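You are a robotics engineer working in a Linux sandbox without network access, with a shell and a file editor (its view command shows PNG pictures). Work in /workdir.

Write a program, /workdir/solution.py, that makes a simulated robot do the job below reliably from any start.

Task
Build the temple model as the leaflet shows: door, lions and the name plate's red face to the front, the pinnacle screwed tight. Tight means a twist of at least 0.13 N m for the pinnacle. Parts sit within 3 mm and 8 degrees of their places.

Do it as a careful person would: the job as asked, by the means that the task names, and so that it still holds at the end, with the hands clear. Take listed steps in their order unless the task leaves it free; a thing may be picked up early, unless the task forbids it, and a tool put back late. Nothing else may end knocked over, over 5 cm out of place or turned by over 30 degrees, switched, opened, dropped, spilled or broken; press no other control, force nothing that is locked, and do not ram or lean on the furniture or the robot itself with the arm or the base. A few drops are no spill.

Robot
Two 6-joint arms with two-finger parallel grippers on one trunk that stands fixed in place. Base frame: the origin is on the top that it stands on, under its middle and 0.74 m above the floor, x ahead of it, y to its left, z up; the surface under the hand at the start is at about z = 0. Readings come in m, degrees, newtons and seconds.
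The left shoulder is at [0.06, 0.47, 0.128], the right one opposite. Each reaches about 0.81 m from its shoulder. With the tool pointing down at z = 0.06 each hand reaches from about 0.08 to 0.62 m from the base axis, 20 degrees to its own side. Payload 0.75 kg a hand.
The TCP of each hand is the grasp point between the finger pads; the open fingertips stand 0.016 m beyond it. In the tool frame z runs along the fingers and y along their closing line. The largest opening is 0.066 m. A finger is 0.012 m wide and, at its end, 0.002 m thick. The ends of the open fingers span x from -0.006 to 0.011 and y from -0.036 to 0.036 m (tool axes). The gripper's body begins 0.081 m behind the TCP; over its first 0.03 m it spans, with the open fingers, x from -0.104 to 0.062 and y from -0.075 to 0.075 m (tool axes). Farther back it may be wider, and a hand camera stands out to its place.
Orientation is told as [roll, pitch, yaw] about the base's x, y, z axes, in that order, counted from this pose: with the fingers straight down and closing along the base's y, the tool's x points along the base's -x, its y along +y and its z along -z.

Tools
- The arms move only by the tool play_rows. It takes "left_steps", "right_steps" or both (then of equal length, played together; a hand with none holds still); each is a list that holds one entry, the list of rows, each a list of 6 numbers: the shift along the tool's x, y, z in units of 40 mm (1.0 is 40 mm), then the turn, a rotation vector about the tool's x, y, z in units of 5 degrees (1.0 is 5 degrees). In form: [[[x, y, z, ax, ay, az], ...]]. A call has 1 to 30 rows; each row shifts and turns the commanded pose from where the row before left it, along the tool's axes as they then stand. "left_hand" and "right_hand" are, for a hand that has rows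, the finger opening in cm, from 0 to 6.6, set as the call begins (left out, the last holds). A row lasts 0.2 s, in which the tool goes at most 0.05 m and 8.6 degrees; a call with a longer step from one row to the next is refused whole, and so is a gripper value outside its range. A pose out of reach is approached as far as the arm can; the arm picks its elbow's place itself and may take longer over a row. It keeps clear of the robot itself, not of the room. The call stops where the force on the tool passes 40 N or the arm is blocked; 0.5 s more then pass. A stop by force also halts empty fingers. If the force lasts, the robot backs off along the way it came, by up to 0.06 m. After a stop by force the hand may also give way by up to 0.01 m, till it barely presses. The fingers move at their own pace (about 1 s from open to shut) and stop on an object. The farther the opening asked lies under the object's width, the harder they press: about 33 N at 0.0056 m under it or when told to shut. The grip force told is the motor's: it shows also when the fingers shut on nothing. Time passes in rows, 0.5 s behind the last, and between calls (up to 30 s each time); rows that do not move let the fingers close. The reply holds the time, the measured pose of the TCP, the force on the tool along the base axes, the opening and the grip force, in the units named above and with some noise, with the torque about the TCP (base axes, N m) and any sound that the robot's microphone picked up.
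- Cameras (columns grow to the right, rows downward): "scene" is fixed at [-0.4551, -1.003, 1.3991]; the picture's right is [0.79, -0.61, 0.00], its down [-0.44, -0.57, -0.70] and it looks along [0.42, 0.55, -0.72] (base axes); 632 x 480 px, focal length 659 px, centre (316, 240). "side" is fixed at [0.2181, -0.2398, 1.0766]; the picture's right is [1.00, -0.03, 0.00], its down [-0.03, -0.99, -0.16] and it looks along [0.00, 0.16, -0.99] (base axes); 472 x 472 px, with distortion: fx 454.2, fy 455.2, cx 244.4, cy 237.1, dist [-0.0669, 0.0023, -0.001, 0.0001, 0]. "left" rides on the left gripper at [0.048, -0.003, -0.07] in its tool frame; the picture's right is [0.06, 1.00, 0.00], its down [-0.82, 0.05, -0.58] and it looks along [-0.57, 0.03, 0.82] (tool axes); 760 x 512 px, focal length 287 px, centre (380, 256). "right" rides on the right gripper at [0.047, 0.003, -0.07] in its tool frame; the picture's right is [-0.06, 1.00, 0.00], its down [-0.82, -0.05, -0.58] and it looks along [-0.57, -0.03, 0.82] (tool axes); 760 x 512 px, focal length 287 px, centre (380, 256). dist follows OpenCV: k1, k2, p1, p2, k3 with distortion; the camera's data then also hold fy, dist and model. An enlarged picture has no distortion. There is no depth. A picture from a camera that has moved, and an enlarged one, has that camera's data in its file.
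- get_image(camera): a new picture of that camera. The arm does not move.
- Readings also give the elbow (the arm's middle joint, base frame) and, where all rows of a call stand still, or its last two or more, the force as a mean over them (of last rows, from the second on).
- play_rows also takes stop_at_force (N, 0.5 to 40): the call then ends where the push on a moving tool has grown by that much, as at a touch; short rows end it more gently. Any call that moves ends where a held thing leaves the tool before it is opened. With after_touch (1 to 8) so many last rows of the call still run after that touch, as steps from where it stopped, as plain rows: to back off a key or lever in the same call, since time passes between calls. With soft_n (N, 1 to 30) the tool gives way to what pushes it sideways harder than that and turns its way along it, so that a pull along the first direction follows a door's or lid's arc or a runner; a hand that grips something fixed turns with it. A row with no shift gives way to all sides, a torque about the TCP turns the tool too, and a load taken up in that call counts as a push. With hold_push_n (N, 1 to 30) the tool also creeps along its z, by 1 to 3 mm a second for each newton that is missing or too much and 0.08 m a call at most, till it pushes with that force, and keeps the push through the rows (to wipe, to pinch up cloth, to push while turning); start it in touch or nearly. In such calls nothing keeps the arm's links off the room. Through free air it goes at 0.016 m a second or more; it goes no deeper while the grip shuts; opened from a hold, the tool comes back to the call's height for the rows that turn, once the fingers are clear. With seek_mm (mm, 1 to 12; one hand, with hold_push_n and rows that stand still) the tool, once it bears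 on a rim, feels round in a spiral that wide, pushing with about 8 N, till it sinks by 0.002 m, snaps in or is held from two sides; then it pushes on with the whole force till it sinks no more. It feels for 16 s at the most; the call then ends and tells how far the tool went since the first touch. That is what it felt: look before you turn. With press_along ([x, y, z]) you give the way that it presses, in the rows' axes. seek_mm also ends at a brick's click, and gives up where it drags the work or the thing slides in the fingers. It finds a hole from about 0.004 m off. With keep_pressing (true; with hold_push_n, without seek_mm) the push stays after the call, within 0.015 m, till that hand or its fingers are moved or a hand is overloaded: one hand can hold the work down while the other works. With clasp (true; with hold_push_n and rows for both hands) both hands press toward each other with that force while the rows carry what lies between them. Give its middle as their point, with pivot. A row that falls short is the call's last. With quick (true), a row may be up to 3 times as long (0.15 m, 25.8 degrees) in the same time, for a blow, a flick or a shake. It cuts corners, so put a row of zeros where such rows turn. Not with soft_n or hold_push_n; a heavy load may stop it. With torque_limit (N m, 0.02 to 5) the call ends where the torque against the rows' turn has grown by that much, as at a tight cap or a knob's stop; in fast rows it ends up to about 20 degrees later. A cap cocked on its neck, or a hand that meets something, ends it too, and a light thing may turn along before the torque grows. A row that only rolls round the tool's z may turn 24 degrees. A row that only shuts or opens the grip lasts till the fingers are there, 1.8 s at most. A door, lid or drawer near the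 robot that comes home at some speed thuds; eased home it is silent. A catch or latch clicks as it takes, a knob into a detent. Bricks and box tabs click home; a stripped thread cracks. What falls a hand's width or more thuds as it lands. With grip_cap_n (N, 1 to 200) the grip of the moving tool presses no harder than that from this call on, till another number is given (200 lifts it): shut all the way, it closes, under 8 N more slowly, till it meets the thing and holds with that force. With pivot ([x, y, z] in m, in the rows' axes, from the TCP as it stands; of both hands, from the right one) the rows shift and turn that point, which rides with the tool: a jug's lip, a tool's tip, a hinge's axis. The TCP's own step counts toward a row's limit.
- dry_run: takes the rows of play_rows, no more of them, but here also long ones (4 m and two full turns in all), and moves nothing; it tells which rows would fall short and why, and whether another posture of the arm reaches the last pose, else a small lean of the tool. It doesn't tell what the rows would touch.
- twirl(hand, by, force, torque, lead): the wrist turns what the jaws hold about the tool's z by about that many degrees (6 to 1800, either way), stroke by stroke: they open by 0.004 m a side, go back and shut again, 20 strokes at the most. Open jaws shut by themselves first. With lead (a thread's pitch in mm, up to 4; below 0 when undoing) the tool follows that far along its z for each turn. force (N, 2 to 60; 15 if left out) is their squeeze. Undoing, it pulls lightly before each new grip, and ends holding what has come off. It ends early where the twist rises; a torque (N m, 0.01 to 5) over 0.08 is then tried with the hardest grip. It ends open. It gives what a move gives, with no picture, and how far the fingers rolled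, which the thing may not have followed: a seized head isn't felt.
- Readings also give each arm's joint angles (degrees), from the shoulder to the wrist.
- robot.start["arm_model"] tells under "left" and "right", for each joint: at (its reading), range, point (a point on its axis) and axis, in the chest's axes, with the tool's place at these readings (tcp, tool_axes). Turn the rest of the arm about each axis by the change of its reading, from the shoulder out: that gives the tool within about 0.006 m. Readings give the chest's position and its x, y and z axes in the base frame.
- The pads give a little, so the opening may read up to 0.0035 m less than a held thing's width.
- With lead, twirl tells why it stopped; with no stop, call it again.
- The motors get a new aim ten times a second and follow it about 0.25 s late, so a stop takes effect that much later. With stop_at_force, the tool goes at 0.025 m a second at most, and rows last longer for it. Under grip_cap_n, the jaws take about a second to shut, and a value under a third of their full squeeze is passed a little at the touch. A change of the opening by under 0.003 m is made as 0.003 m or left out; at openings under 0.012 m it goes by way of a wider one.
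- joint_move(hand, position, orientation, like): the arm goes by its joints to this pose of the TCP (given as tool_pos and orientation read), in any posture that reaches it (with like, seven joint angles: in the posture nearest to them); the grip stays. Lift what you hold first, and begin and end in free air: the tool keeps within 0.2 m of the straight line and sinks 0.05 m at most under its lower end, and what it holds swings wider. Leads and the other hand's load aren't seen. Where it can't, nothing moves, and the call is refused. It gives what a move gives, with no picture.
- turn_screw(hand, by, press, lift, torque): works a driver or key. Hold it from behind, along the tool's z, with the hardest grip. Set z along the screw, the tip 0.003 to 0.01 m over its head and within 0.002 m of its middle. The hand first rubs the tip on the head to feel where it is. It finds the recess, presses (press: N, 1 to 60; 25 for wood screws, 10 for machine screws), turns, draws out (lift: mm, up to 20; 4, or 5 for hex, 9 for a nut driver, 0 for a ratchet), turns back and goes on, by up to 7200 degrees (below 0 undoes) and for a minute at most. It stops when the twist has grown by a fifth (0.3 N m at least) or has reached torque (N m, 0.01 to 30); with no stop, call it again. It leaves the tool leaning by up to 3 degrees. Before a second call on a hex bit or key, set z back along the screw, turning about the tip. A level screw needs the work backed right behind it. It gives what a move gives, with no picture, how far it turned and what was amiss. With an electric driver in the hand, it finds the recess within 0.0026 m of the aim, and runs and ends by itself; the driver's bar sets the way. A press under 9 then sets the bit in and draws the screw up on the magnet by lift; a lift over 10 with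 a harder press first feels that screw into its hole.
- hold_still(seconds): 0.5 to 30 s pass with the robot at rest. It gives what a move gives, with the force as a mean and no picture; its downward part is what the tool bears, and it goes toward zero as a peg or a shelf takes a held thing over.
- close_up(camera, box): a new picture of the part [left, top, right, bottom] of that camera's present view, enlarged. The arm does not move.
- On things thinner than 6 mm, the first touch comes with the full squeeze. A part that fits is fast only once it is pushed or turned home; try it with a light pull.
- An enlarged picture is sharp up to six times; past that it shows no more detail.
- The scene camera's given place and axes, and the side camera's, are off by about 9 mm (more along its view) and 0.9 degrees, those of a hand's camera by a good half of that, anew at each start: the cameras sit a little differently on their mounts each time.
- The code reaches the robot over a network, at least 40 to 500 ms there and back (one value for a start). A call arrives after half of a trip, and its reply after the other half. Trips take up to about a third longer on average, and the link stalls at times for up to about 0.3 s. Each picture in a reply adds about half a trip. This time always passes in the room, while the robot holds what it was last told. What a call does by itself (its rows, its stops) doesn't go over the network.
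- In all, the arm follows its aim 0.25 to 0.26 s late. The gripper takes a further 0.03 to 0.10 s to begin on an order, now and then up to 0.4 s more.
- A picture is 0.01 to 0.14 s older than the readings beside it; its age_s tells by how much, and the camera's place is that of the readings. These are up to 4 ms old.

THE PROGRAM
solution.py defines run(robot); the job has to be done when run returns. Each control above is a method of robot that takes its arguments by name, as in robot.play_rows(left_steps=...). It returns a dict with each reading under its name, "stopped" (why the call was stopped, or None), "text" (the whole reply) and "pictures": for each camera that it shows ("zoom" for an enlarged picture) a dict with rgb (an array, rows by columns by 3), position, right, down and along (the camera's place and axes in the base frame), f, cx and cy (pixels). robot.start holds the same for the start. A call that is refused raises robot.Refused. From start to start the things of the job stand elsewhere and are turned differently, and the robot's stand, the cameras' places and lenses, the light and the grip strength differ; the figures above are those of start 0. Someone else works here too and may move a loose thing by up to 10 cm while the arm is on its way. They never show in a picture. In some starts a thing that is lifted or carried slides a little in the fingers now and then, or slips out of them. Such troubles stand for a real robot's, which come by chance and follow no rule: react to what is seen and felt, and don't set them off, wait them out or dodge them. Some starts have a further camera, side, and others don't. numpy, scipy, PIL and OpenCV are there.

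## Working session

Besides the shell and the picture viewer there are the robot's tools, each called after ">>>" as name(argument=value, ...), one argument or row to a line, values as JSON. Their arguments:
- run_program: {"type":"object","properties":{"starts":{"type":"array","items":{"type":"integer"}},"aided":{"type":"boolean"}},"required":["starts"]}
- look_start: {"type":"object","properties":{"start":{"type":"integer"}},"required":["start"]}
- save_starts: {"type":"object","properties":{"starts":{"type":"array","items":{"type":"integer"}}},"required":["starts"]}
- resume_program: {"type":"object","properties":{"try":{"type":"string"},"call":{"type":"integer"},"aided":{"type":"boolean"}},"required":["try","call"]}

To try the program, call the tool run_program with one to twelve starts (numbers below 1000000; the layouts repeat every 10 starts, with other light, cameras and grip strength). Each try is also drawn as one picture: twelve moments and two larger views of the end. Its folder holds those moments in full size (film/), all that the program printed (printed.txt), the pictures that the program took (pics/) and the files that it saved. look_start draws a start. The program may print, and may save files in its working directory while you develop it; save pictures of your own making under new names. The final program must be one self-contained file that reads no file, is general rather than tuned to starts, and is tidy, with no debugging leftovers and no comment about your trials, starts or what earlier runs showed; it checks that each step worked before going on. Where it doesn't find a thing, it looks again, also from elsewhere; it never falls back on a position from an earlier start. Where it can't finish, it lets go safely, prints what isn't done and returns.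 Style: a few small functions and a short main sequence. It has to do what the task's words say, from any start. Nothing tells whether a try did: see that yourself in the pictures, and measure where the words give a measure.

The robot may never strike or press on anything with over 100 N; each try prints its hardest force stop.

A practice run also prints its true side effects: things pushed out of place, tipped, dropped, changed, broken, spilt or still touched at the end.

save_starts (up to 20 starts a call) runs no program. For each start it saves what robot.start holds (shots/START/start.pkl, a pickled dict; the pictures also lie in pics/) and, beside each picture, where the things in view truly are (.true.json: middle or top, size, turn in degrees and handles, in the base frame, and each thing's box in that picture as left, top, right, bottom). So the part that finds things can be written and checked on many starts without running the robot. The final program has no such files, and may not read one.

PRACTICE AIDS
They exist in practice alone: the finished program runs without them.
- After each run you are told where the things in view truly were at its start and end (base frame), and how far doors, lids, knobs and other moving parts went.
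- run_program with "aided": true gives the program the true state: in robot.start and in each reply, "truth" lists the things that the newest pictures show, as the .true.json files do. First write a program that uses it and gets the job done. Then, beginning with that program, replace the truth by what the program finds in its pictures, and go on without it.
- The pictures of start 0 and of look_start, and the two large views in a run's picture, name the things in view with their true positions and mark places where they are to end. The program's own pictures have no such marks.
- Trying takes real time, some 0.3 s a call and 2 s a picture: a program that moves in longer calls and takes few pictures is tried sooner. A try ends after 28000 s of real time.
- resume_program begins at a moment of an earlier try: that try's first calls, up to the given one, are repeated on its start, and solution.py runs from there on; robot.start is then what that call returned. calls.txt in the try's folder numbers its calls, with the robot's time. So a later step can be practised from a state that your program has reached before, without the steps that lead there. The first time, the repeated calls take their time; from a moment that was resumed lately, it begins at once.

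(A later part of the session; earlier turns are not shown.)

```bash
cd /workdir/dev && cat src/g_plan.py src/h_search.py src/h_stray.py
```

```text
# ---------------------------------------------------------------- planning

SIGHT = rot([0, -12 * DEG, 0])
Move = collections.namedtuple('Move', 'arm rock grasp width goal direct')
LEANS = np.array([5, 10, 17, 25, 35, 44, 52, 60, 70, 90, 107])


@functools.lru_cache(None)
def grasps_of(kind):
    """Tool poses in the part's frame, and the part's width at each. The pinnacle's axis is kept on the tool's."""
    rows = []
    for point, angles, width in kind.grips:
        for angle, lean in itertools.product(angles, np.r_[0, LEANS, -LEANS] * DEG):
            R = rot(UP * angle * DEG) @ DOWN @ rot([0, lean, 0])
            pads = PADS * (kind is not PINNACLE or abs(lean) > 20 * DEG, 1, 1)
            rows.append((pose(point + UP * 2.5 * abs(np.sin(2 * lean)) - R @ pads, R), width))
    return np.array([T for T, _ in rows]), np.array([width for _, width in rows])


def backed(T, distance):
    return T @ pose((0, 0, -distance))


def standoff(kind):
    """How far the hand backs off from a grasp to be clear of the part."""
    return kind.shape.size[2] - kind.grips[0][0][2] + 28


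def held_solid(kind, T):
    return Solid(apply(T, kind.hull.points))


class Moves:
    """The cost of holding a part at each of some poses, for each arm and grasp; the room is consulted on demand."""

    def __init__(self, scene, body, poses, rise):
        self.scene, self.body, self.poses, self.rise = scene, body, np.array(poses), rise
        self.grasps, self.widths = grasps_of(body.kind)
        tools = self.poses[:, None] @ self.grasps
        lean = np.arccos(np.clip(-tools[..., 2, 2], -1, 1)) / DEG
        self.cost = np.array([self.strain(arm, tools) for arm in scene.arms]) + np.where(lean < 62, (lean / 30) ** 2, np.inf)
        self.cost += np.abs(self.grasps[:, 1] @ np.r_[PADS, 1]) / 40
        self.known = np.isinf(self.cost)
        self.clouds = [scene.obstacles(arm, [body], alone=True) for arm in scene.arms]

    def stations(self, arm, tools):
        return [arm.solve(T) for T in (tools, lifted(tools, self.rise), backed(tools, standoff(self.body.kind)))]

    def strain(self, arm, tools):
        at, above, near = self.stations(arm, tools)
        leap = np.maximum(np.abs(above - at), np.abs(near - at)).max(-1) > 40 * DEG
        return np.where(leap, np.inf, arm.chain.strain(at) + (arm.chain.strain(above) + arm.chain.strain(near)) / 4)

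    def confirm(self, a, p, g):
        """Adds the cost of coming near other things; True if that was known before."""
        if self.known[a, p, g]:
            return True
        arm, cloud, width, kind = self.scene.arms[a], self.clouds[a], self.widths[g], self.body.kind
        at, above, near = self.stations(arm, self.poses[p] @ self.grasps[g])
        own = apply(self.poses[p], kind.shape.cloud)
        tight = clearance(arm, at, width + 10, np.vstack([cloud, np.c_[own, np.zeros(len(own))]]))
        around = min(clearance(arm, q, width + 12, cloud[cloud[:, 2] > self.poses[p][2, 3] + 8], floor=False) for q in (at, above, near))
        self.cost[a, p, g] += np.inf if min(tight, around) < 0.5 else max(0, 8 - around) / 4
        self.known[a, p, g] = True
        return False


def free_spots(scene, body, around, radius):
    """Places on the table with room for the part and for the fingers."""
    grid = np.mgrid[-radius:radius + 1:35, -radius:radius + 1:35].reshape(2, -1).T + around[:2]
    grid = grid[(grid[:, 0] > 70) & (grid[:, 0] < 600) & (np.abs(grid[:, 1]) < 520)]
    cloud = np.vstack([scene.obstacles(arm, [body], alone=True)[::3] for arm in scene.arms])
    cloud = cloud[cloud[:, 2] - cloud[:, 3] < 120]
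    room = np.array([(norm(cloud[:, :2] - spot, axis=1) - cloud[:, 3]).min() for spot in grid])
    return grid[room > norm(body.shape.size[:2]) / 2 + 22]


def plan_move(scene, body, goals, rise, stopovers=()):
    """The next move: to a goal, or to a stopover from which a goal is in reach. The fingers may rock the plate as they shut."""
    angles = np.array([0, 7, -7, 14, -14] if body.kind is PLATE else [0])
    rocks = [swung(21 * UP, angle * DEG) for angle in angles]
    here, there = Moves(scene, body, body.T @ rocks, 25), Moves(scene, body, goals, rise)
    here.cost += np.abs(angles)[:, None] / 5
    via = Moves(scene, body, stopovers, 25) if len(stopovers) else None
    while True:
        last = there.cost.min(1)
        total, legs = here.cost.min(1) + last, []
        if via:
            onward = via.cost + last[:, None]
            detour = via.cost + onward.min((0, 2))[:, None] + 4
            total = here.cost.min(1) + np.minimum(last, detour.min(1))
        a, g = np.unravel_index(total.argmin(), total.shape)
        if np.isinf(total[a, g]):
            return None
        b, h = a, g
        if via and detour[a, :, g].min() < last[a, g]:
            spot = detour[a, :, g].argmin()
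            b, h = np.unravel_index(onward[:, spot].argmin(), total.shape)
            legs = [(via, a, spot, g), (via, b, spot, h)]
        legs += [(there, b, there.cost[b, :, h].argmin(), h), (here, a, here.cost[a, :, g].argmin(), g)]
        if all(moves.confirm(*index) for moves, *index in legs):
            moves, _, goal, _ = legs[0]
            return Move(scene.arms[a], rocks[legs[-1][2]], here.grasps[g], here.widths[g], moves.poses[goal], moves is there)


def hoisted(arm, q, height, pull, ahead):
    """The posture with the tool at least this high and this far ahead, drawn toward the shoulder as far as that takes."""
    T = arm.tool(q)
    inward = unit((arm.chain.shoulder - T[:3, 3]) * (1, 1, 0))
    T = pose(np.maximum(0, (ahead - T[0, 3], 0, height - T[2, 3]))) @ T
    options = arm.solve(np.array([pose(inward * d) @ T for d in range(pull, pull + 200, 15)]))
    easy = (arm.chain.strain(options) < 2.5) & (np.abs(options - q).max(1) < 90 * DEG)
    return options[easy.argmax()] if easy.any() else q - (0, (height - arm.tool(q)[2, 3] > 0) * 12 * DEG, 0, 0, 0, 0)


def plan_route(scene, arm, goal):
    """Postures that lead to the goal over and around all things, or None."""
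    cloud, load = scene.obstacles(arm), arm.load and held_solid(arm.load.kind, arm.load.T)
    ends = [(arm.tool(q)[:3, 3], clearance(arm, q, arm.width, cloud, load)) for q in (arm.q, goal)]

    def is_free(q, berth):
        at = arm.tool(q)[:3, 3]
        need = min(berth, *[room - 3 + 0.15 * norm(at - end) for end, room in ends])
        return clearance(arm, q, arm.width, cloud, load, need) >= need

    hangs = 16 if load is None else max(16, load.points[:, 2].max())
    detours = sorted(itertools.product(range(60, 341, 40), (0, 70, 140), (0, 130)), key=sum)
    for berth, (height, pull, ahead) in itertools.product((25, 8), detours):
        path = [arm.q, *[hoisted(arm, q, height + hangs, pull, ahead) for q in (arm.q, goal)], goal]
        trial = [q for a, b in zip(path, path[1:]) for q in np.linspace(a, b, int(norm((b - a) * (5, 5, 4, 2, 2, 1)) * 5) + 2)[1:]]
        if all(is_free(trial[k], berth) for k in spread(len(trial)).argsort()[::-1]):
            return path[1:]
    return None


def viewpoints(arm, target, distance, lowest=35, count=600):
    """Postures in which the camera has the target before it, clear of the fingers, and where the camera then is."""
    angles = RANDOM.uniform((-180, 90 + lowest, -180), (180, 178, 180), (count, 3))
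    R = Rotation.from_euler('ZYZ', angles, degrees=True).as_matrix()
    eyes = target - R[:, :, 2] * RANDOM.uniform(distance, 1.4 * distance, (count, 1))
    T = np.tile(np.eye(4), (count, 1, 1))
    T[:, :3, :3] = R @ SIGHT.T
    T[:, :3, 3] = eyes - T[:, :3, :3] @ arm.eye[:3, 3]
    q = arm.solve(T)
    usable = (arm.chain.strain(q) < 3) & (T[:, 2, 2] < -0.3)
    return q[usable], eyes[usable]


# ---------------------------------------------------------------- searching pictures for a shape

BINS = 8
HUES = {GOLD: [(-0.25, -0.1), (-0.12, -0.33), (0.03, -0.5), (0.17, -0.38), (0.2, -0.65), (0.3, -0.8), (0.2, -0.9), (0.3, -1.1)],
        RED: [(0.33, 0.12), (0.45, 0.02), (0.55, -0.15), (0.7, -0.12), (0.8, -0.25), (0.65, -0.3)], PALE: [(-0.17, 0.24), (-0.28, 0.38)],
        DARK: [(-0.06, 0.27), (0.07, 0.18), (0.2, 0.05)], WOOD: [(0.03, -0.13), (0.15, -0.25)],
        COPPER: [(0.2, -0.1), (0.37, -0.18), (0.53, -0.3), (0.6, -0.5), (0.6, -0.7)]}


def chroma(rgb):
    """Red and blue against green, which neither shade nor exposure changes much."""
    logs = np.log(np.asarray(rgb, np.float32) + 8)
    return logs[..., ::2] - logs[..., 1:2]


@functools.lru_cache(None)
def colour_table():
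    """How like each colour, and last how like the table top, a chroma is; chromas count from the table top's."""
    hues = np.moveaxis(np.mgrid[-60:61, -60:61], 0, -1) / 50
    bare = np.exp(-(hues ** 2).sum(-1) / 0.08 ** 2)
    near = [np.exp(-((hues[:, :, None] - HUES[colour]) ** 2).sum(-1).min(-1) / 0.15 ** 2) for colour in sorted(HUES)]
    return np.array([*(np.array(near) * (1 - bare)), bare], np.float32)


def edge_maps(rgb, slack):
    """For each direction of the normal, how much more an edge within so many pixels runs that way than any other."""
    smooth = cv2.GaussianBlur(np.asarray(rgb, np.float32), (0, 0), 0.8)
    slope = cv2.Sobel(smooth, -1, 1, 0, ksize=1) + 1j * cv2.Sobel(smooth, -1, 0, 1, ksize=1)
    double = (slope ** 2).sum(2) / (smooth.mean(2) + 60) ** 2
    clear, angle = np.abs(double) / (np.abs(double) + 0.11 ** 2), np.angle(double)
    maps = [clear * np.exp(2.5 * (np.cos(angle - 2 * np.pi * k / BINS) - 1)) for k in range(BINS)]
    maps = np.array([cv2.GaussianBlur(cv2.dilate(m, np.ones((3, 3))), (0, 0), slack / 2) for m in maps])
    return maps - 0.7 * maps.mean(0)


class Window:
    """The part of a view round some points, as maps of edges and colours; known things are blanked out."""

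    def __init__(self, view, points, slack, known):
        pixels, scale = view.project(points), min(view.scale(points.mean(0)), view.f / 60)
        self.view, self.low = view, np.clip(pixels.min(0), 0, view.size - 40).astype(int)
        high = np.clip(pixels.max(0), self.low + 40, view.size).astype(int)
        self.zoom, self.slack = np.clip(2.5 / (slack * scale), 0.1, 1), np.clip(slack * scale, 1.7, 2.5)
        self.rgb = cv2.resize(view.rgb[self.low[1]:high[1], self.low[0]:high[0]], None, fx=self.zoom, fy=self.zoom,
                              interpolation=cv2.INTER_AREA)
        free = np.ones(self.rgb.shape[:2], np.float32)
        for body in [*view.blind, *known]:
            for solid in body.shape.solids:
                corners = apply(body.T, solid.points)
                if view.local(corners)[:, 2].max() > 10:
                    cv2.fillConvexPoly(free, cv2.convexHull(np.clip(self.pixels(corners), -2e4, 2e4).astype(np.int32)), 0)
        self.free = cv2.erode(free, np.ones((3, 3)), borderValue=0)
        hue = np.clip((chroma(cv2.GaussianBlur(self.rgb, (0, 0), 0.8)) - view.arm.table) * 50 + 60.5, 0, 120).astype(int)
        self.colours = colour_table()[:, hue[..., 0], hue[..., 1]]

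    def edges(self):
        return edge_maps(self.rgb, self.slack)

    def pixels(self, points):
        return (self.view.project(points) - self.low + 0.5) * self.zoom - 0.5

    def read(self, maps, layers, points, shifts):
        """For each shift of the points, the mean of what their layers hold, and the share of them that show."""
        pixels = np.clip(self.pixels(points + shifts[:, None]) + 0.5, 0, np.array(self.free.shape[::-1]) - 1).astype(int)
        u, v = pixels[..., 0], pixels[..., 1]
        free = self.free[v, u]
        return np.array([(maps[layers, v, u] * free).sum(1), free.sum(1)]) / max(1, len(points))

    def scores(self, shape, T, shifts):
        """Edge and colour evidence for the shape at each shift from a pose."""
        eye = apply(inv(T), self.view.T[:3, 3])
        points, along = visible_edges(shape, eye, shape.reach / 10)
        points, faces = apply(T, points), visible_faces(shape, eye, 70)
        du, dv = (self.pixels(points + along @ T[:3, :3].T * 0.1) - self.pixels(points)).T
        return [self.read(self.edges, np.round(np.arctan2(du, -dv) / np.pi * BINS).astype(int) % BINS, points, shifts),
                self.read(self.colours, faces[:, 7].astype(int), apply(T, faces[:, :3]), shifts)]


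def visible_faces(shape, eye, count):
    rows = shape.faces
    area = np.maximum(0, (unit(eye - rows[:, :3]) * rows[:, 3:6]).sum(1)) * rows[:, 6]
    rows = rows[spread(len(rows)) * area.sum() < area * count]
    return rows[~shape.hides(eye, rows[:, :3])]


def grid(radius, step, axes=2):
    """Shifts that fill a disc, or a ball."""
    steps = np.arange(-int(radius / step), int(radius / step) + 1) * step
    shifts = np.array(list(itertools.product(steps, steps, steps if axes == 3 else [0])), float)
    return shifts[norm(shifts, axis=1) <= radius]


def turns_of(T, degrees):
    return [nudged(T, np.r_[0, 0, 0, UP * turn * DEG]) for turn in degrees]


def search(views, shape, poses, shifts, slack, known=()):
    """The best score of the shape in any of the poses and shifted by any of the shifts, and the pose that has it."""
    points = np.vstack([apply(T, shape.points) for T in poses])
    span = box(*zip(points.min(0) + shifts.min(0) - 4, points.max(0) + shifts.max(0) + 4)).points
    windows = [Window(view, span, slack, known) for view in views]
    sums = np.array([np.sum([window.scores(shape, T, shifts) for window in windows], axis=0) for T in poses])
    score = (sums[:, :, 0] / (sums[:, :, 1] + 0.3) * [[2], [0.5]]).sum(1)
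    best, shift = np.unravel_index(score.argmax(), score.shape)
    return score.max(), pose(shifts[shift]) @ poses[best]


def likely_places(views, kind, cells, known):
    """The cells at which the views show something with the part's colours and with bare table round it, best first."""
    faces = visible_faces(kind.shape, np.array([-300, -400, 1000]), 24)
    spin = Rotation.from_rotvec(np.outer(spread(len(faces)), 2 * np.pi * UP))
    points, halo = spin.apply(faces[:, :3]), spin.apply((norm(kind.shape.size[:2]) / 2 + 6, 0, 0))[:13]
    sums = np.zeros((3, 2, len(cells)))
    for view in views:
        seen = view.sees(cells, [])
        if seen.any():
            window = Window(view, np.vstack([cells[seen], cells[seen] + 60 * UP]), 4, known)
            sums[..., seen] += [window.read(window.colours, layers, where, cells[seen])
                                for layers, where in ((faces[:, 7].astype(int), points), (-1, points), (-1, halo))]
    own, bare, around = sums[:, 0] / (sums[:, 1] + 0.3)
    score = (own + 0.2) * np.maximum(0, around - bare) * around
    for body in known:
        score[body.shape.depth(apply(inv(body.T), cells + UP)) > -5] = 0
    while score.max() > 0.01:
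        place = cells[score.argmax()]
        score[norm(cells - place, axis=1) < max(22, 0.5 * kind.shape.reach)] = 0
        yield place


# ---------------------------------------------------------------- searching for a part that may lie anyhow

BEARINGS = Rotation.from_euler('yz', np.c_[np.arccos(np.linspace(-0.995, 0.995, 200)), 2 * np.pi * spread(200)]).apply(UP)
EDGE_COUNT, FACE_COUNT = 48, 24


@functools.lru_cache(None)
def aspects(shape):
    """What shows from each bearing: points a little along the edges, points on them, points on faces; and the faces' colours."""
    points, colours = [], []
    for eye in shape.middle + 250 * BEARINGS:
        edges = np.hstack(visible_edges(shape, eye, shape.reach / 16))
        edges, faces = (rows[np.linspace(0, len(rows) - 1, n).astype(int)]
                        for rows, n in ((edges, EDGE_COUNT), (visible_faces(shape, eye, 70), FACE_COUNT)))
        points.append(np.vstack([edges[:, :3] + edges[:, 3:], edges[:, :3], faces[:, :3]]))
        colours.append(faces[:, 7])
    return np.array(points, np.float32), np.array(colours, int)


class Backdrop(Window):
    """A window in which the known things hide what is behind them, and in which their own edges and colours count for little."""

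    def __init__(self, view, points, slack, known):
        super().__init__(view, points, slack, ())
        v, u = np.indices(self.free.shape).reshape(2, -1)
        rays = np.c_[((np.c_[u, v] + 0.5) / self.zoom - 0.5 + self.low - view.centre) / view.f, np.ones(len(u))]
        depth, colour, drawn = np.full(len(u), 1e4), np.full(len(u), -1), np.zeros_like(self.free)
        for body in known:
            back = inv(body.T) @ view.T
            ways = unit(rays) @ back[:3, :3].T
            for solid in body.shape.solids:
                entry = solid.entry(back[:3, 3], ways)
                colour[entry < depth], depth = DARK if solid.colour is None else solid.colour, np.minimum(depth, entry)
            pixels = self.pixels(outline(view, body, known, 1 / self.zoom)[0]) + 0.5
            drawn[tuple(np.clip(pixels.astype(int)[:, ::-1], 0, np.array(drawn.shape) - 1).T)] = 1
        self.depth = (depth / norm(rays, axis=1) + 2 * slack).reshape(drawn.shape) * self.free
        self.maps = np.vstack([self.edges * (1 - 0.7 * cv2.dilate(drawn, np.ones((3, 3)))),
                               self.colours - 0.5 * self.colours[colour, v, u].reshape(drawn.shape)])

    def rate(self, shape, poses):
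        """For each pose, the edge and colour evidence and the shares of the points that show."""
        sums, (points, colours) = np.zeros((2, 2, len(poses))), aspects(shape)
        middles = poses[:, :3, :3] @ shape.middle + poses[:, :3, 3]
        inside = np.flatnonzero(self.view.sees(middles, []))
        for some in np.array_split(inside, len(inside) // 2000 + 1):
            k = (np.einsum('nij,ni->nj', poses[some, :3, :3], self.view.T[:3, 3] - middles[some]) @ BEARINGS.T).argmax(1)
            T = (inv(self.view.T) @ poses[some]).astype(np.float32)
            x, y, z = (T[:, :3, :3] @ points[k].transpose(0, 2, 1) + T[:, :3, 3:]).transpose(1, 0, 2)
            u, v = (a / np.maximum(z, 1) * np.float32(self.view.f * self.zoom) + np.float32(b)
                    for a, b in zip((x, y), (self.view.centre - self.low + 0.5) * self.zoom))
            du, dv = (a[:, :EDGE_COUNT] - a[:, EDGE_COUNT:-FACE_COUNT] for a in (u, v))
            layers = np.c_[np.round(np.arctan2(du, -dv) / np.pi * BINS).astype(int) % BINS, BINS + colours[k]]
            v, u = (np.clip(a[:, EDGE_COUNT:], 0, size - 1).astype(int) for a, size in zip((v, u), self.depth.shape))
            shown = z[:, EDGE_COUNT:] < self.depth[v, u]
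            sums[..., some] = [[a[:, part].mean(1) for a in (self.maps[layers, v, u] * shown, shown)]
                               for part in (slice(EDGE_COUNT), slice(EDGE_COUNT, None))]
        return sums


def stirred(poses, shape, shifts, turns):
    """The poses, each shifted and turned about the shape's middle at random."""
    moves = np.tile(np.eye(4), (len(poses), 1, 1))
    moves[:, :3, :3] = Rotation.from_rotvec(RANDOM.normal(size=(len(poses), 3)) * turns).as_matrix()
    poses = poses @ pose(shape.middle) @ moves @ pose(-shape.middle)
    poses[:, :3, 3] += RANDOM.normal(size=(len(poses), 3)) * shifts
    return poses


def strewn(kind, cells, count):
    """Poses in which the part may have come to lie on these cells: half in one of its rests, half anyhow."""
    rests = np.array(kind.rests)[RANDOM.integers(len(kind.rests), size=count // 2), :3, :3]
    spins = Rotation.from_rotvec(np.outer(RANDOM.uniform(0, 2 * np.pi, len(rests)), UP)).as_matrix()
    poses = np.tile(np.eye(4), (2 * len(rests), 1, 1))
    poses[:, :3, :3] = np.vstack([spins @ rests, Rotation.from_quat(RANDOM.normal(size=(len(rests), 4))).as_matrix()])
    poses[:, :3, 3] = cells[RANDOM.integers(len(cells), size=len(poses))] - poses[:, :3, :3] @ kind.shape.middle * (1, 1, 0)
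    poses[:, 2, 3] -= (poses[:, 2, :3] @ kind.hull.points.T).min(1)
    return poses


def hunt(views, shape, poses, known):
    """The best score and pose that some of these poses lead to; the field is halved and refined round by round."""
    flips = [pose(shape.middle, R) @ pose(-shape.middle) for R in Rotation.create_group('D4').as_matrix()]
    coarse = np.clip(shape.reach / 8, 2.5, 6)
    for level, slack in enumerate((coarse, coarse / 2, coarse / 3.3)):
        middles = poses[:, :3, :3] @ shape.middle + poses[:, :3, 3]
        span = box(*zip(middles.min(0) - shape.reach - 2 * slack, middles.max(0) + shape.reach + 2 * slack)).points
        windows = [Backdrop(view, span, slack, known) for view in views if view.sees(middles[::len(poses) // 500 + 1], []).any()]

        def rate(trials):
            sums = sum((window.rate(shape, trials) for window in windows), np.zeros((2, 2, len(trials))))
            return (2, 0.5) @ (sums[:, 0] / (sums[:, 1] + 0.3))

        score = rate(poses)
        for count in 1024 >> 3 * level + np.arange(3):
            seeds = poses[score.argsort()[::-1][:count]]
            trials = np.repeat(seeds, 8192 // count // (level + 1), axis=0)
            step = slack * RANDOM.uniform(0.2, 1.2, (len(trials), 1))
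            trials = trials @ np.array(flips)[RANDOM.integers(8, size=len(trials)) * (RANDOM.random(len(trials)) < 0.25)]
            trials = np.concatenate([seeds[:, None], stirred(trials, shape, step, 1.3 * step / shape.reach).reshape(len(seeds), -1, 4, 4)], 1)
            scores = rate(trials.reshape(-1, 4, 4)).reshape(len(seeds), -1)
            poses, score = trials[np.arange(len(seeds)), scores.argmax(1)], scores.max(1)
    return score.max(), poses[score.argmax()]
```

```bash
cd /workdir/dev && cat src/i_work.py src/j_survey.py
```

```text
# ---------------------------------------------------------------- moving about and looking

PARKED = {'left': pose((300, 540, 260), DOWN), 'right': pose((300, -540, 260), DOWN)}


def go(scene, arm, goal, alone=True):
    """Takes the arm to a posture; the other arm first gets out of the way."""
    if alone:
        park(scene, scene.other(arm))
    for _ in range(3):
        if not arm.synced:
            arm.sync()
        path = plan_route(scene, arm, goal)
        if path is None:
            raise Trouble('no free way for the %s arm' % arm.hand)
        arrived = arm.follow(path)
        check_grip(arm)
        if arrived:
            return
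    raise Trouble('the %s arm was stopped: %s' % (arm.hand, arm.reply['stopped']))


def check_grip(arm):
    if arm.load and arm.width < 0.3 * arm.load.width:
        raise Trouble('the %s slipped out of the fingers' % arm.load.kind.name)


def park(scene, arm):
    if norm(gap(PARKED[arm.hand], arm.tool())[:3]) > 80:
        go(scene, arm, arm.solve(PARKED[arm.hand]), alone=False)


def visible_share(scene, arm, q, body):
    eye, tool = arm.camera(q)[:3, 3], arm.tool(q)
    points = apply(body.T, visible_edges(body.shape, apply(inv(body.T), eye), body.shape.reach / 6)[0])
    screens = [other for other in scene.around(body) if other.kind is not UNSEEN]
    return 1 - hidden(eye, points, screens + [Body(shape, tool @ T) for shape, T in arm.riders()]).mean()


def nearest_arm(scene, point):
    return min(scene.arms, key=lambda arm: norm(point - arm.chain.shoulder))


def face(scene, arm, body, distance, liking=None):
    """Takes the arm where its camera sees the body well; liking gives each posture and eye a further cost."""
    q, eyes = viewpoints(arm, body.middle, distance, 35, 2000)
    cost = arm.chain.strain(q) / 2 + norm((q - arm.q) * (1.5, 1.5, 1.5, 1, 1, 0.7), axis=1) + (liking(q, eyes) if liking else 0)
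    cloud = scene.obstacles(arm, alone=True)
    for k in cost.argsort()[:150]:
        if clearance(arm, q[k], arm.width, cloud) > 35 and visible_share(scene, arm, q[k], body) > 0.65:
            go(scene, arm, q[k])
            return True
    return False


def measure(scene, view, body, radius, turn):
    """The body as the picture has it, up to so many mm and degrees from where it is thought to be; None if it isn't there."""
    screens, covariance = scene.around(body), doubt(2, 2, lever=body.T[:3, 3] - body.middle)
    seen = Body(body.shape, body.T)
    if refit(view, seen, screens, covariance, 0) > 0.66:
        return seen
    slack = np.clip(body.shape.reach / 25, 1.2, 2.5)
    poses = turns_of(body.T, range(-turn, turn + 1, 3) if body.kind.turns or not body.upright else [0])
    before = [other for other in screens if norm(view.local(other.middle)) < norm(view.local(body.middle)) and other.placed]
    score, seen.T = search([view], body.shape, poses, grid(radius, slack), slack, before)
    match = refit(view, seen, screens, covariance, 6)
    return seen if match > 0.45 and score + match > 1.1 else None


def learn(scene, view, body, seen):
    scene.sightings.append(Sighting(view, seen, scene.around(body), body))
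    scene.adjust()
    view.refresh()


def sight(scene, arm, body, radius, turn=0):
    """Takes a picture of a thing; where it is found, the scene learns from it."""
    view = arm.snap(body.points, radius + 4)
    seen = measure(scene, view, body, radius, turn)
    if seen:
        learn(scene, view, body, seen)
    return bool(seen)


# ---------------------------------------------------------------- surveying the table

FLOOR = np.mgrid[30:700:5, -650:651:5, 0:1].reshape(3, -1).T.astype(float)
UNSEEN = Kind('unseen things', [box((30, 700), 700, (0, 100)), Solid(LEAFLET.shape.points * (1, 1.7, 1) + (600, 0, 0))])
BAND = ([0, 0, 380, 256], [380, 0, 760, 256])
LOOSE = [LARGE_ROOF, MIDDLE_ROOF, SMALL_ROOF, GROUND, MIDDLE, TOP, STAIR, STUPA, STUPA, BLOCK, PLATE, LION, LION, PINNACLE, RING]


def covered(arm, q, points):
    """Which points show well in the part of the picture that the fingers leave free."""
    T = arm.camera(q)
    local = apply(inv(T), points)
    across, down = (local[:, :2] / np.maximum(local[:, 2:], 1)).T
    steep = (T[2, 3] - points[:, 2]) / norm(local, axis=1) > 0.62
    return steep & (np.abs(across) < 1.15) & (down > -0.8) & (down < -0.3) & (norm(local, axis=1) * local[:, 2] < 450 ** 2)


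def survey_postures(scene, arm, cells):
    """A short round of postures from which each cell is seen twice."""
    cells = cells[RANDOM.permutation(len(cells))[:400]] + 20 * UP
    q = np.vstack([viewpoints(arm, cell, 280, 50, 60)[0] for cell in cells[:150]])
    cloud = scene.obstacles(arm, alone=True)
    q = np.array([p for p in RANDOM.permutation(q)[:500] if arm.tool(p)[0, 3] > 120 and clearance(arm, p, OPEN, cloud, enough=50) >= 50])
    cover, need, chosen = np.array([covered(arm, p, cells) for p in q]), np.ones(len(cells)), []
    while len(q) and len(chosen) < 8 and (cover @ need).max() > 0.02 * len(cells):
        best = (cover @ need).argmax()
        need = np.where(cover[best], (need == 1) * 0.4, need)
        cover[norm(q - q[best], axis=1) < 0.3] = False
        chosen.append(q[best])
    while chosen:
        yield chosen.pop(norm(np.array(chosen) - arm.q, axis=1).argmin())


def look_over(scene, cells):
    """Pictures of these cells of the table, each arm taking those on its side."""
    views = []
    for arm in sorted(scene.arms, key=lambda arm: abs(arm.tool()[1, 3])):
        own = cells[cells[:, 1] * np.sign(arm.chain.shoulder[1]) > -90]
        if len(own) > 0.3 * len(cells):
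            for q in survey_postures(scene, arm, own):
                go(scene, arm, q)
                views += [arm.picture(half) for half in BAND]
    return views


def table_chroma(views):
    samples = [view.rgb[tuple(view.project(FLOOR[::31][view.sees(FLOOR[::31], view.blind)]).astype(int).T[::-1])] for view in views]
    hues = chroma(np.vstack(samples))
    return np.median(hues[norm(hues - np.median(hues, axis=0), axis=1) < 0.1], axis=0)


def pin_down(views, kind, rests, centre, known):
    """The best score and pose of a part that rests near a place in one of these ways."""
    slack, radius = max(2, kind.shape.reach / 16), max(16, 0.35 * kind.shape.reach)
    shown = [view.sees(centre + kind.shape.points * 0.6, [*view.blind, *known]).mean() * view.scale(centre) ** 0.5 for view in views]
    views = [views[k] for k in np.argsort(shown)[::-1][:5] if shown[k] > 0]
    if not views:
        return 0, None
    step = 1.6 * slack / norm(kind.shape.size[:2] / 2) / DEG
    poses = [flat(*centre, yaw * DEG) @ rest for rest in rests for yaw in np.arange(0, kind.period(rest), step)]
    poses = [T for T in poses if kind is not LEAFLET or T[:3, 0] @ centre > 0]
    score, T = search(views, kind.shape, poses, grid(radius, slack), slack, known)
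    for finer in (0.5,) if slack < 7 else (1, 0.5, 0.25):
        ways = (0, 90, 180, 270) if kind.grips and kind.turns == 1 and T[2, 2] > 0.99 else (0,)
        poses = turns_of(T, np.add.outer(ways, np.linspace(-2, 2, 5) * step * finer).ravel())
        score, T = search(views, kind.shape, poses, grid(4, 0.8) * slack * finer, slack * finer, known)
    return score, T


def find(scene, views, kind, cells):
    """The best score and pose of a part among the likely places."""
    blocks = [body for body in scene.things if body.kind is BLOCK and kind is PLATE]
    trials = [([pose(5 * UP)], block.T[:3, 3], scene.around(block)) for block in blocks]
    places = list(itertools.islice(likely_places(views, kind, cells, scene.things), 6))
    ways = [kind.rests[:1]] + [kind.rests[1:]] * bool(kind.grips and kind.rests[1:])
    trials += [(rests, place, scene.things) for rests in ways for place in places]
    best = 0, None
    for trial in trials:
        best = max(best, pin_down(views, kind, *trial), key=lambda found: found[0])
        if best[0] > (1.2 if kind is LEAFLET else 0.88 if kind is PLATE else 0.97):
            break
    return best


def look_for(scene, kind, near):
    """Adds a part to the scene, looking first round a place and then ever wider."""
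    for radius in (120, 250, 2000, 2000):
        cells = FLOOR[norm(FLOOR[:, :2] - near[:2], axis=1) < radius]
        views = look_over(scene, cells)
        score, T = find(scene, views, kind, cells)
        if score > 0.78:
            return enrol(scene, views, kind, T)
    raise Trouble('the %s is nowhere to be seen' % kind.name)


def enrol(scene, views, kind, T):
    body = scene.add(kind, T, ON_TABLE if T[2, 2] > 0.99 else doubt((4, 4, 1), (4, 4, 10)))
    body.views = views
    return body


def front_evidence(scene, body):
    """For each side of the part, how much it looks like the front rather than like the others; 0 where it wasn't seen."""
    points, colour, sides = FRONTS[body.kind]
    sums = np.zeros((sides, 2))
    for view in body.views:
        seen = Body(body.shape, body.T)
        if not view.sees(body.middle[None], view.blind)[0] or fit([view], seen, scene.around(body), doubt(2, 1)) < 0.35:
            continue
        window = Window(view, seen.points, 0.5, ())
        for k in range(sides):
            T = seen.T @ flat(0, 0, 0, 2 * np.pi * k / sides)
            where, slant = apply(T, points), unit(view.T[:3, 3] - seen.middle) @ -T[:3, 0]
            if slant > 0.4 and view.sees(where, scene.around(body)).all():
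                sums[k] += slant * window.read(window.colours, colour, where, np.zeros((1, 3)))[:, 0]
    return (sums[:, 0] - 0.33 * sums[:, 1]) / (sums[:, 1] + 0.1)


def find_front(scene, body):
    """Turns the body in the scene so that its front is the marked side; looks at more sides till that is plain."""
    sides = FRONTS[body.kind][2]
    for attempt in range(6):
        evidence = front_evidence(scene, body)
        second, best = evidence.argsort()[-2:]
        T = body.T @ flat(0, 0, 0, 2 * np.pi * best / sides)
        if evidence[best] - evidence[second] > 0.17:
            scene.things.remove(body)
            return enrol(scene, None, body.kind, T)
        outward = np.array([body.T[:3, :3] @ rot(UP * 2 * np.pi * k / sides)[:, 0] for k in (best, second)]) * -1
        arm = sorted(scene.arms, key=lambda arm: norm(body.middle - arm.chain.shoulder))[attempt % 3 == 2]
        if face(scene, arm, body, 150, lambda q, eyes: -15 * np.minimum(0.65, (unit(eyes - body.middle) @ outward.T).max(1))):
            body.views = body.views + [arm.snap(body.points, 20)]
    raise Trouble("the front of the %s can't be made out" % body.kind.name)


# ---------------------------------------------------------------- calibrating the arms on the base

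def see_fingers(scene, arm):
    """Finds the camera's place on the hand from where the fingertips show."""
    tips = Body(fingertips(arm.width), arm.tool())
    view = arm.snap(apply(tips.T, tips.shape.edges[:, :3]), 14)
    view.blind = []
    tips.T = search([view], tips.shape, [arm.tool(view.q)], grid(22, 1.5, 3), 1.5)[1]
    if fit([view], tips, [], doubt(3, 0.4, lever=tips.T[:3, 3] - view.T[:3, 3]), 2) < 0.66:
        return False
    scene.sightings.append(Sighting(view, tips, [], None))
    scene.adjust()
    return True


def see_base(scene, arm, spread):
    """Finds the base in a picture whose camera may be off by so many degrees, and learns from it."""
    base = scene.base
    view = arm.snap(base.points, 25)
    known = any(sighting.landmark for sighting in scene.sightings)
    poses = turns_of(base.T, range(-6, 7, 3) if known else range(0, 360, 6))
    T = search([view], base.shape, poses, grid(14 * spread, 5), 5)[1]
    poses = [nudged(T, np.r_[0, 0, 0, turn]) for turn in RANDOM.normal(size=(10 * spread, 3)) * spread / 2 * DEG]
    seen = Body(base.shape, search([view], base.shape, [T] + poses, grid(12, 3, 3), 3)[1])
    if refit(view, seen, [], doubt(5, 2), 12, 0.68) < 0.6:
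        return False
    if not known:
        base.T = base.expected = flat(*seen.T[:2, 3], 0, yaw_of(seen.T))
    scene.sightings.append(Sighting(view, seen, [], base))
    scene.adjust(3)
    return True


def calibrate(scene, arm):
    """Looks at the fingertips, and at the base from several very different postures."""
    postures, fingers_seen, count = [arm.q], False, 0
    for _ in range(14):
        face(scene, arm, scene.base, 210,
             lambda q, eyes: -5 * np.minimum(1.2, norm((q[:, None] - postures)[..., 3:] * (1.5, 1.5, 1), axis=2).min(1)))
        postures.append(arm.q)
        fingers_seen = fingers_seen or see_fingers(scene, arm)
        count += see_base(scene, arm, 5 if count < 2 else 2)
        if count >= 5 and fingers_seen:
            return
    raise Trouble("the %s arm's camera can't make out the base" % arm.hand)


def learn_from(scene, views, body):
    """Improves the calibration by all views that show a thing."""
    for view in views:
        view.refresh()
        seen = view.sees(body.middle[None], view.blind)[0] and measure(scene, view, body, 6, 0)
        if seen:
            learn(scene, view, body, seen)
    for view in views:
        view.refresh()


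def survey(scene):
    """Finds the base, calibrates both arms on it, and finds the leaflet and all parts."""
    unseen = [scene.add(UNSEEN, flat(0, y)) for y in (-350, 350)]
    views = look_over(scene, FLOOR)
    for arm in scene.arms:
        arm.table = table_chroma([view for view in views if view.arm is arm])
    for _ in range(3):
        place = next(likely_places(views, BASE, FLOOR[::3], []), None)
        if place is not None:
            break
        views += look_over(scene, FLOOR)
    else:
        raise Trouble('the base is nowhere to be seen')
    scene.base = scene.add(BASE, pose(place), doubt((30, 30, 0.05), (0.02, 0.02, 10)))
    scene.things = unseen
    for arm in sorted(scene.arms, key=lambda arm: abs(arm.tool()[1, 3])):
        calibrate(scene, arm)
    scene.things, missing = [scene.base], []
    learn_from(scene, views, scene.base)
    for kind in [LEAFLET] + LOOSE:
        score, T = find(scene, views, kind, FLOOR)
        if score > 0.8:
            learn_from(scene, views * (kind in TOWER[:6]), enrol(scene, views, kind, T))
        else:
            missing.append((kind, scene.base.T if T is None else T))
    for kind, T in missing:
        look_for(scene, kind, T[:3, 3])
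```

```bash
cd /workdir/dev && cat src/k_build.py src/l_screw.py src/m_main.py
```

```text
# ---------------------------------------------------------------- taking and setting down

ROUGH = inv(np.diag([1.3, 1.3, 1.5, 2 * DEG, 2 * DEG, 2.5 * DEG]))
FINE = inv(np.diag([0.4, 0.4, 2.5, 1.3 * DEG, 1.3 * DEG, 1 * DEG]))
ENTERED, LIGHT = 3.5, 5
ZIGZAG = [(4.5, -1), (4.5, -2.5), (-4.5, -2.5), (-4.5, -4), (0, -4)]
SEATED = doubt((0.7, 0.7, 0.4), (0.3, 0.3, 2))


def held_pose(arm):
    return arm.tool() @ arm.load.T


def holding(arm, T):
    """The tool's pose that brings the held part to this pose."""
    return T @ inv(arm.load.T)


def look_at_load(arm, covariance):
    """Measures how the part sits in the fingers, where it may have slid and swung. Of the plate, only an edge shows."""
    view = arm.snap(apply(held_pose(arm), arm.load.shape.points), 12)
    tool, shape = arm.tool(view.q), arm.load.shape
    view.blind, seen = view.blind[:1], Body(shape, tool @ arm.load.T)
    if arm.load.kind is PLATE:
        match = refit(view, seen, [], doubt((0.1, 1, 0.1), (1.5, 0.1, 1.5), tool[:3, :3]), 5, 0.55)
    else:
        swings = [tool @ swung(PADS, angle * DEG) @ arm.load.T for angle in range(-24, 25, 2)]
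        slides = (grid(10, 1)[:, [0, 2, 1]] + 5 * UP) @ tool[:3, :3].T
        slid = Body(shape, search([view], shape, swings, slides, 1.2)[1])
        matches = refit(view, seen, [], covariance, 5, 0.55), refit(view, slid, [], in_fingers(arm, 1, 2), 3, 0.55) - 0.04
        match, seen = max(matches), (seen, slid)[np.argmax(matches)]
    if match > 0.4:
        arm.load.T = inv(tool) @ seen.T


def in_fingers(arm, slide, swing):
    tool = arm.tool()
    return doubt((slide, 0.5, slide), (0.7, swing, 0.7), tool[:3, :3], held_pose(arm)[:3, 3] - apply(tool, PADS))


def lose(scene, body):
    scene.things.remove(body)
    scene.lost.append((body.kind, body.middle))


def take(scene, body, move):
    """Looks at a part from above its grasp, takes it and lifts it."""
    arm, grasp, width = move.arm, move.rock @ move.grasp, move.width
    go(scene, arm, arm.solve(backed(body.T @ grasp, standoff(body.kind) + 20)))
    if not sight(scene, arm, body, 10, 6):
        lose(scene, body)
        raise Trouble('the %s is not where it was' % body.kind.name)
    T = body.T @ grasp
    arm.follow(arm.line(backed(T, 8)), 14, **{arm.hand + '_hand': min(width + 14, OPEN) / 10})
    arm.settle(backed(T, 8), PADS, ROUGH / 1.5)
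    arm.follow(arm.line(T), 6)
    arm.settle(T, PADS, ROUGH)
    arm.grip(0)
    if abs(arm.width + 1.2 - width) > min(3.5, width / 2):
        withdraw(arm, body.kind, width + 14)
        lose(scene, body)
        raise Trouble('the fingers missed the %s' % body.kind.name)
    scene.things.remove(body)
    arm.load = Body(body.shape, inv(arm.tool()) @ body.T @ move.rock, body.kind)
    arm.load.width = arm.width
    look_at_load(arm, doubt((1.5, 1.5, 0.15), (0.7, 0.7, 2)))
    arm.follow(arm.line(lifted(arm.tool(), 28)), 12)
    check_grip(arm)


def withdraw(arm, kind, opening):
    arm.grip(opening)
    arm.follow(arm.line(backed(arm.tool(), standoff(kind))), 12)


def let_go(arm):
    """Opens the fingers and backs off; returns where the part was left."""
    arm.relax()
    kind, T, arm.load = arm.load.kind, held_pose(arm), None
    withdraw(arm, kind, arm.width + 11)
    return T


def set_down(scene, arm, goal):
    """Stands the held part on the table."""
    kind = arm.load.kind
    go(scene, arm, arm.solve(holding(arm, lifted(goal, 25))))
    look_at_load(arm, in_fingers(arm, 1, 2))
    arm.follow(arm.line(holding(arm, lifted(goal, -2))), 7, free=False)
    T = let_go(arm)
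    return enrol(scene, None, kind, flat(*T[:2, 3], 0, yaw_of(T)) if T[2, 2] > 0.8 else T)


def enter(arm, rim):
    """One try at getting the part into its place from just above; returns where it came to rest, from the rim.

    The shoulder alone takes it past the rim, so that the other joints' friction holds the aim."""
    q, point = arm.solve(holding(arm, rim)), arm.load.T[:3, 3]
    arc = arm.chain.jacobian(q, point)[:, 1]
    sink, hover = np.eye(6)[1] / -arc[2], arm.tool(q + np.eye(6)[1] * 5.5 / arc[2])
    aside = pose(-7 * rim[:3, 0]) @ hover if arm.load.kind is STAIR else hover
    arm.follow([*arm.line(aside), arm.solve(hover)], 10)
    arm.settle(hover, point, FINE @ (np.eye(6) - np.outer(arc / arc[2] * (1, 1, 0, 1, 1, 1), np.eye(6)[2])))
    inside = arm.q + sink * (held_pose(arm)[2, 3] - rim[2, 3] + 4)
    give = 0.008 * norm((rim[:3, 3] - arm.chain.shoulder)[:2])
    deeper = arm.solve(holding(arm, lifted(rim, -give))) - q
    arm.follow([inside, inside + 0.85 * deeper], 7, free=False)
    if -ENTERED < gap(held_pose(arm), rim)[2] < -0.7:
        arm.follow([inside + 2.2 * deeper], 7, free=False)
    check_grip(arm)
    return gap(held_pose(arm), rim)


def rub(arm, poses):
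    """Goes through these poses of the tool with so light a grip that the part slides wherever it bears on something."""
    arm.relax()
    arm.grip(0, grip_cap_n=LIGHT)
    arm.follow(arm.solve(np.array(poses)), 4, free=False)
    arm.relax()
    arm.grip(0, grip_cap_n=200)
    check_grip(arm)
    return True


def square_plate(arm, goal):
    """Stands the plate on the base before its slot, which takes out any slide or swing in the fingers."""
    stand = holding(arm, goal @ flat(-7, 0, SLOT_DEPTH))
    arm.follow(arm.line(lifted(stand, 12)), 10)
    rub(arm, [lifted(stand, -1.5)])
    arm.follow(arm.line(lifted(stand, 7)), 7)
    look_at_load(arm, None)


def push_home(arm, goal):
    """Pushes the part down to the bottom of its place, and stirs it if it catches; True if it got there."""
    if arm.load.kind is PLATE:
        return rub(arm, [pose(y * goal[:3, 1] + z * UP) @ arm.tool() for y, z in ZIGZAG])
    for x, y in [(0, 0), (0, 2), (0, -2), (2, 0), (-2, 0)]:
        arm.follow(arm.line(holding(arm, goal @ flat(x, y, -5))), 5, free=False)
        check_grip(arm)
        if gap(held_pose(arm), goal)[2] < 2.4:
            return True
    return False


def insert(arm, goal):
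    """Feels for the part's place, each time where it is likeliest, and then pushes the part home."""
    kind = arm.load.kind
    guesses = RANDOM.normal(size=(500, 3)) * RANDOM.choice((0.6, 1.4), (500, 1)) * (1, 1, 0)
    near, odds, aim = norm(guesses[:, None] - guesses, axis=2) < 0.7, np.ones(500), np.zeros(3)
    for _ in range(10):
        if kind is PLATE:
            square_plate(arm, goal)
        rest = enter(arm, pose(aim) @ lifted(goal, kind.goes_in))
        if rest[2] < -ENTERED and push_home(arm, pose(aim) @ goal):
            return
        odds *= 1 - 0.85 * (norm(guesses - aim - rest[:3] * (1, 1, 0), axis=1) < 0.7)
        aim = guesses[(near @ odds).argmax()]
        arm.follow(arm.line(holding(arm, lifted(goal, kind.goes_in + 14))), 10)
        look_at_load(arm, in_fingers(arm, 0.5, 2))
    raise Trouble("the %s won't go into its place" % kind.name)


def table_poses(scene, body, rest, tilts=(0,)):
    """Poses in which the part may be left on the table for a while."""
    spots = free_spots(scene, body, np.array([280, np.clip(body.T[1, 3], -300, 100)]), 245)
    spots = spots[norm(spots - (body.T[:2, 3] + scene.base.T[:2, 3]) / 2, axis=1).argsort()][:90:3]
    tilted = [pose(UP * abs(np.sin(tilt * DEG)) * body.shape.size[0] / 2, rot((0, tilt * DEG, 0))) @ rest for tilt in tilts]
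    return [flat(*spot, 0, turn * DEG) @ T for spot in spots for T in tilted for turn in range(0, body.kind.period(T), 30)]


def seat_of(scene, seat):
    """The thing that a seat lies on, and the seat in that thing's frame."""
    below = [body for body in scene.things if body.placed and body.kind.top and body.kind.turns]
    if seat[2, 3] < TERRACE_TOP or not below:
        return scene.base, seat
    anchor = max(below, key=lambda body: body.T[2, 3])
    return anchor, inv(anchor.seat) @ seat


def next_move(scene, body, seat):
    """A part's next move, which is direct if it ends in the seat."""
    kind = body.kind
    seats = turns_of(seat, range(0, 360, 360 // (kind.turns or 12)))
    if body.upright:
        plan = plan_move(scene, body, [scene.base.T @ T for T in seats], kind.goes_in + 22, table_poses(scene, body, np.eye(4)))
    else:
        lying = pose(-body.T[:3, 3] * (1, 1, 0)) @ body.T
        plan = plan_move(scene, body, table_poses(scene, body, np.eye(4), (0, 18, -18)), 25, table_poses(scene, body, lying))
    if plan is None:
        raise Trouble("the %s can't be taken where it is" % kind.name)
    return plan._replace(direct=plan.direct and body.upright)


def carry(scene, body, seat):
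    """Moves a part to its seat, or else to where it can be taken better; True if it is in its seat."""
    move = next_move(scene, body, seat)
    kind, arm, goal = body.kind, move.arm, move.goal
    if not move.direct:
        take(scene, body, move)
        set_down(scene, arm, goal)
        return False
    seat = inv(scene.base.T) @ goal
    anchor, offset = seat_of(scene, seat)
    if kind in TOWER:
        go(scene, arm, arm.solve(lifted(goal, kind.goes_in + 22) @ move.grasp))
        sight(scene, arm, anchor, 4)
    take(scene, body, move)
    go(scene, arm, arm.solve(holding(arm, lifted(anchor.T @ offset, kind.goes_in + 22))))
    look_at_load(arm, in_fingers(arm, 1, 2))
    if kind not in TOWER or kind.shape.size[0] < 60:
        sight(scene, arm, anchor, 3)
    insert(arm, anchor.T @ offset)
    let_go(arm)
    body = scene.add(kind, anchor.T @ offset, doubt(2, 2))
    body.seat, body.views = seat, None
    return check_seat(scene, arm, body, body.T)


def check_seat(scene, arm, body, goal):
    """Looks whether the part sits in its place; a picture tells distances less well than bearings."""
    if body.kind is PLATE:
        face(scene, arm, body, 130, lambda q, eyes: 15 * np.maximum(-0.7, unit(eyes - body.middle) @ goal[:3, 0]))
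    view = arm.snap(body.points, 12)
    seen = measure(scene, view, body, 5, 0)
    if seen is None:
        lose(scene, body)
        raise Trouble("the %s didn't stay where it was put" % body.kind.name)
    miss, ray = seen.middle - apply(goal, body.shape.middle), unit(seen.middle - view.T[:3, 3])
    if norm(np.cross(miss, ray)) > 2.5 or abs(miss @ ray) > 5 or norm(gap(seen.T, goal)[3:5]) > 6 * DEG:
        body.T = body.expected = seen.T
        return False
    body.T, body.expected, body.prior, body.placed = goal, goal, inv(SEATED), True
    learn(scene, view, body, seen)
    return True


def stand_down(scene, arm):
    """Stands the held part on a free place."""
    body = Body(arm.load.shape, held_pose(arm), arm.load.kind)
    moves = Moves(scene, body, table_poses(scene, body, np.eye(4)), 25)
    a, g = scene.arms.index(arm), norm(moves.grasps - inv(arm.load.T), axis=(1, 2)).argmin()
    while not moves.confirm(a, moves.cost[a, :, g].argmin(), g):
        pass
    set_down(scene, arm, moves.poses[moves.cost[a, :, g].argmin()])


def recover(scene):
    """After a mishap: notes what has left the fingers, stands down what hasn't, and looks for what is lost."""
    for arm in scene.arms:
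        if arm.load and arm.width < 0.3 * arm.load.width:
            scene.lost.append((arm.load.kind, held_pose(arm)[:3, 3]))
            arm.load = None
        if arm.load:
            stand_down(scene, arm)
        elif arm.width < 40:
            arm.grip(OPEN)
    while scene.lost:
        look_for(scene, *scene.lost[0])
        del scene.lost[0]


def put_in(scene, kind, seat):
    """Gets a part of this kind into the seat."""
    for _ in range(8):
        try:
            recover(scene)
            loose = [body for body in scene.things if body.kind is kind and not body.placed]
            body = min(loose, key=lambda body: norm(body.middle - apply(scene.base.T, seat[:3, 3])))
            if kind in FRONTS and body.views:
                body = find_front(scene, body)
            if carry(scene, body, seat):
                return
        except Trouble as trouble:
            print(trouble)
    raise Trouble('the %s is not in its place' % kind.name)


# ---------------------------------------------------------------- screwing the pinnacle on

TIGHT = 0.21
PINCH = np.array([0.0, 0, 11])
CENTRED = inv(np.diag([0.8, 0.8, 1.2, 1.5 * DEG, 1.5 * DEG, 4 * DEG]))


class Stroke:
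    """Tool poses that turn about the pinnacle's upright axis; near the end of the arm's reach the tool leans."""

    def __init__(self, scene, point):
        self.point = point
        arms = sorted(scene.arms, key=lambda arm: norm(point - arm.chain.shoulder))
        for (self.lean, self.half), self.arm in itertools.product([(0, 72), (4, 60), (8, 60), (13, 48), (20, 48), (30, 36)], arms):
            if self.arm.chain.strain(self.path(-self.half, self.half)).max() < 1.5:
                return
        raise Trouble('the pinnacle is out of reach')

    def at(self, angle, lean=None):
        x, y, _ = self.point - self.arm.chain.shoulder
        R = rot(UP * (np.arctan2(y, x) - angle * DEG)) @ DOWN @ rot([0, -(lean or self.lean) * DEG, 0])
        return pose(self.point - R @ PINCH, R)

    def path(self, first, last, press=0):
        angles = np.linspace(first, last, int(abs(last - first) / 8) + 2)[1:]
        return self.arm.solve(np.array([lifted(self.at(angle), -press) for angle in angles]))


def wind(stroke, twists):
    """Grips and turns step by step, noting the twist; returns the angle reached and whether the pinnacle is tight."""
    arm, angle = stroke.arm, -stroke.half
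    arm.settle(stroke.at(angle), PINCH, CENTRED)
    arm.grip(0)
    while angle < stroke.half and 19.5 < arm.width < 23.2:
        step = np.clip(24 - 100 * max(0, twists[-1]), 6, 24)
        if not arm.follow(stroke.path(angle, angle + step, 1), free=False, torque_limit=0.4):
            raise Trouble('the turning was stopped: %s' % arm.reply['stopped'])
        angle += step
        twists.append(arm.twist)
        if min(twists[-2:]) - np.clip(np.median(twists), 0, 0.06) > TIGHT:
            return angle, True
    if angle < stroke.half:
        raise Trouble("the fingers don't hold the pinnacle")
    return angle, False


def unwind(scene, stroke, angle):
    """Turns the storeys back through their play till the top roof stands square."""
    arm, roof = stroke.arm, next(body for body in scene.things if body.kind is SMALL_ROOF)
    for wanted in (3, 3, 0):
        seen = measure(scene, arm.snap(roof.points, 8), roof, 4, 21)
        skew = gap(seen.T, scene.base.T @ roof.seat)[5] / DEG - wanted if seen else 0
        if abs(skew) > 1:
            arm.follow(stroke.path(angle, angle + skew), free=False)
            angle += skew


def screw(scene, pinnacle):
    """Turns the pinnacle stroke by stroke till it is tight."""
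    stroke = Stroke(scene, apply(pinnacle.T, UP * (8 - THREAD)))
    arm, twists = stroke.arm, [0]
    arm.grip(46)
    go(scene, arm, arm.solve(backed(stroke.at(0, max(17, stroke.lean)), 60)))
    if not sight(scene, arm, pinnacle, 5):
        raise Trouble('the pinnacle is not where it was put')
    stroke.point[:2] = pinnacle.T[:2, 3]
    try:
        for T in (stroke.at(0, max(17, stroke.lean)), stroke.at(0)):
            arm.follow(arm.line(T), 10)
        angle = 0
        for _ in range(30):
            arm.follow(stroke.path(angle, -stroke.half))
            angle, tight = wind(stroke, twists)
            if tight:
                return unwind(scene, stroke, angle)
            arm.grip(36)
        raise Trouble("the pinnacle turns but doesn't get tight")
    finally:
        arm.grip(46)
        for T in (stroke.at(0), stroke.at(0, max(17, stroke.lean))):
            arm.follow(arm.line(T), 10)
        withdraw(arm, PINNACLE, 46)


def screw_tight(scene):
    """Screws the pinnacle on and looks whether it has come down onto the ring."""
    pinnacle = next(body for body in scene.things if body.kind is PINNACLE)
    for _ in range(3):
        try:
            screw(scene, pinnacle)
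            break
        except Trouble as trouble:
            print(trouble)
    else:
        raise Trouble('the pinnacle is not tight')
    lowered = scene.move(pinnacle, lifted(pinnacle.T, -THREAD))
    if not check_seat(scene, min(scene.arms, key=lambda arm: norm(arm.tool()[:3, 3] - lowered.middle)), lowered, lowered.T):
        raise Trouble("the pinnacle is tight but doesn't sit on the ring")


# ---------------------------------------------------------------- the job

def clear_hands(scene):
    """Stands down whatever is still held and takes both hands away."""
    for arm in scene.arms:
        try:
            if arm.load:
                stand_down(scene, arm)
            park(scene, arm)
        except (Trouble, arm.robot.Refused) as trouble:
            print(trouble)


def run(robot):
    scene = Scene([Arm(robot, hand) for hand in ('left', 'right')])
    jobs = [('finding the parts', survey, ())] + [('putting in the ' + kind.name, put_in, (kind, seat)) for kind, seat in STEPS]
    jobs.append(('screwing the pinnacle tight', screw_tight, ()))
    try:
        while jobs:
            _, job, arguments = jobs[0]
            job(scene, *arguments)
            del jobs[0]
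        print('The temple is built.')
    except (Trouble, robot.Refused) as trouble:
        print('Stopped: %s. Not done: %s.' % (trouble, ', '.join(name for name, _, _ in jobs)))
    clear_hands(scene)
```

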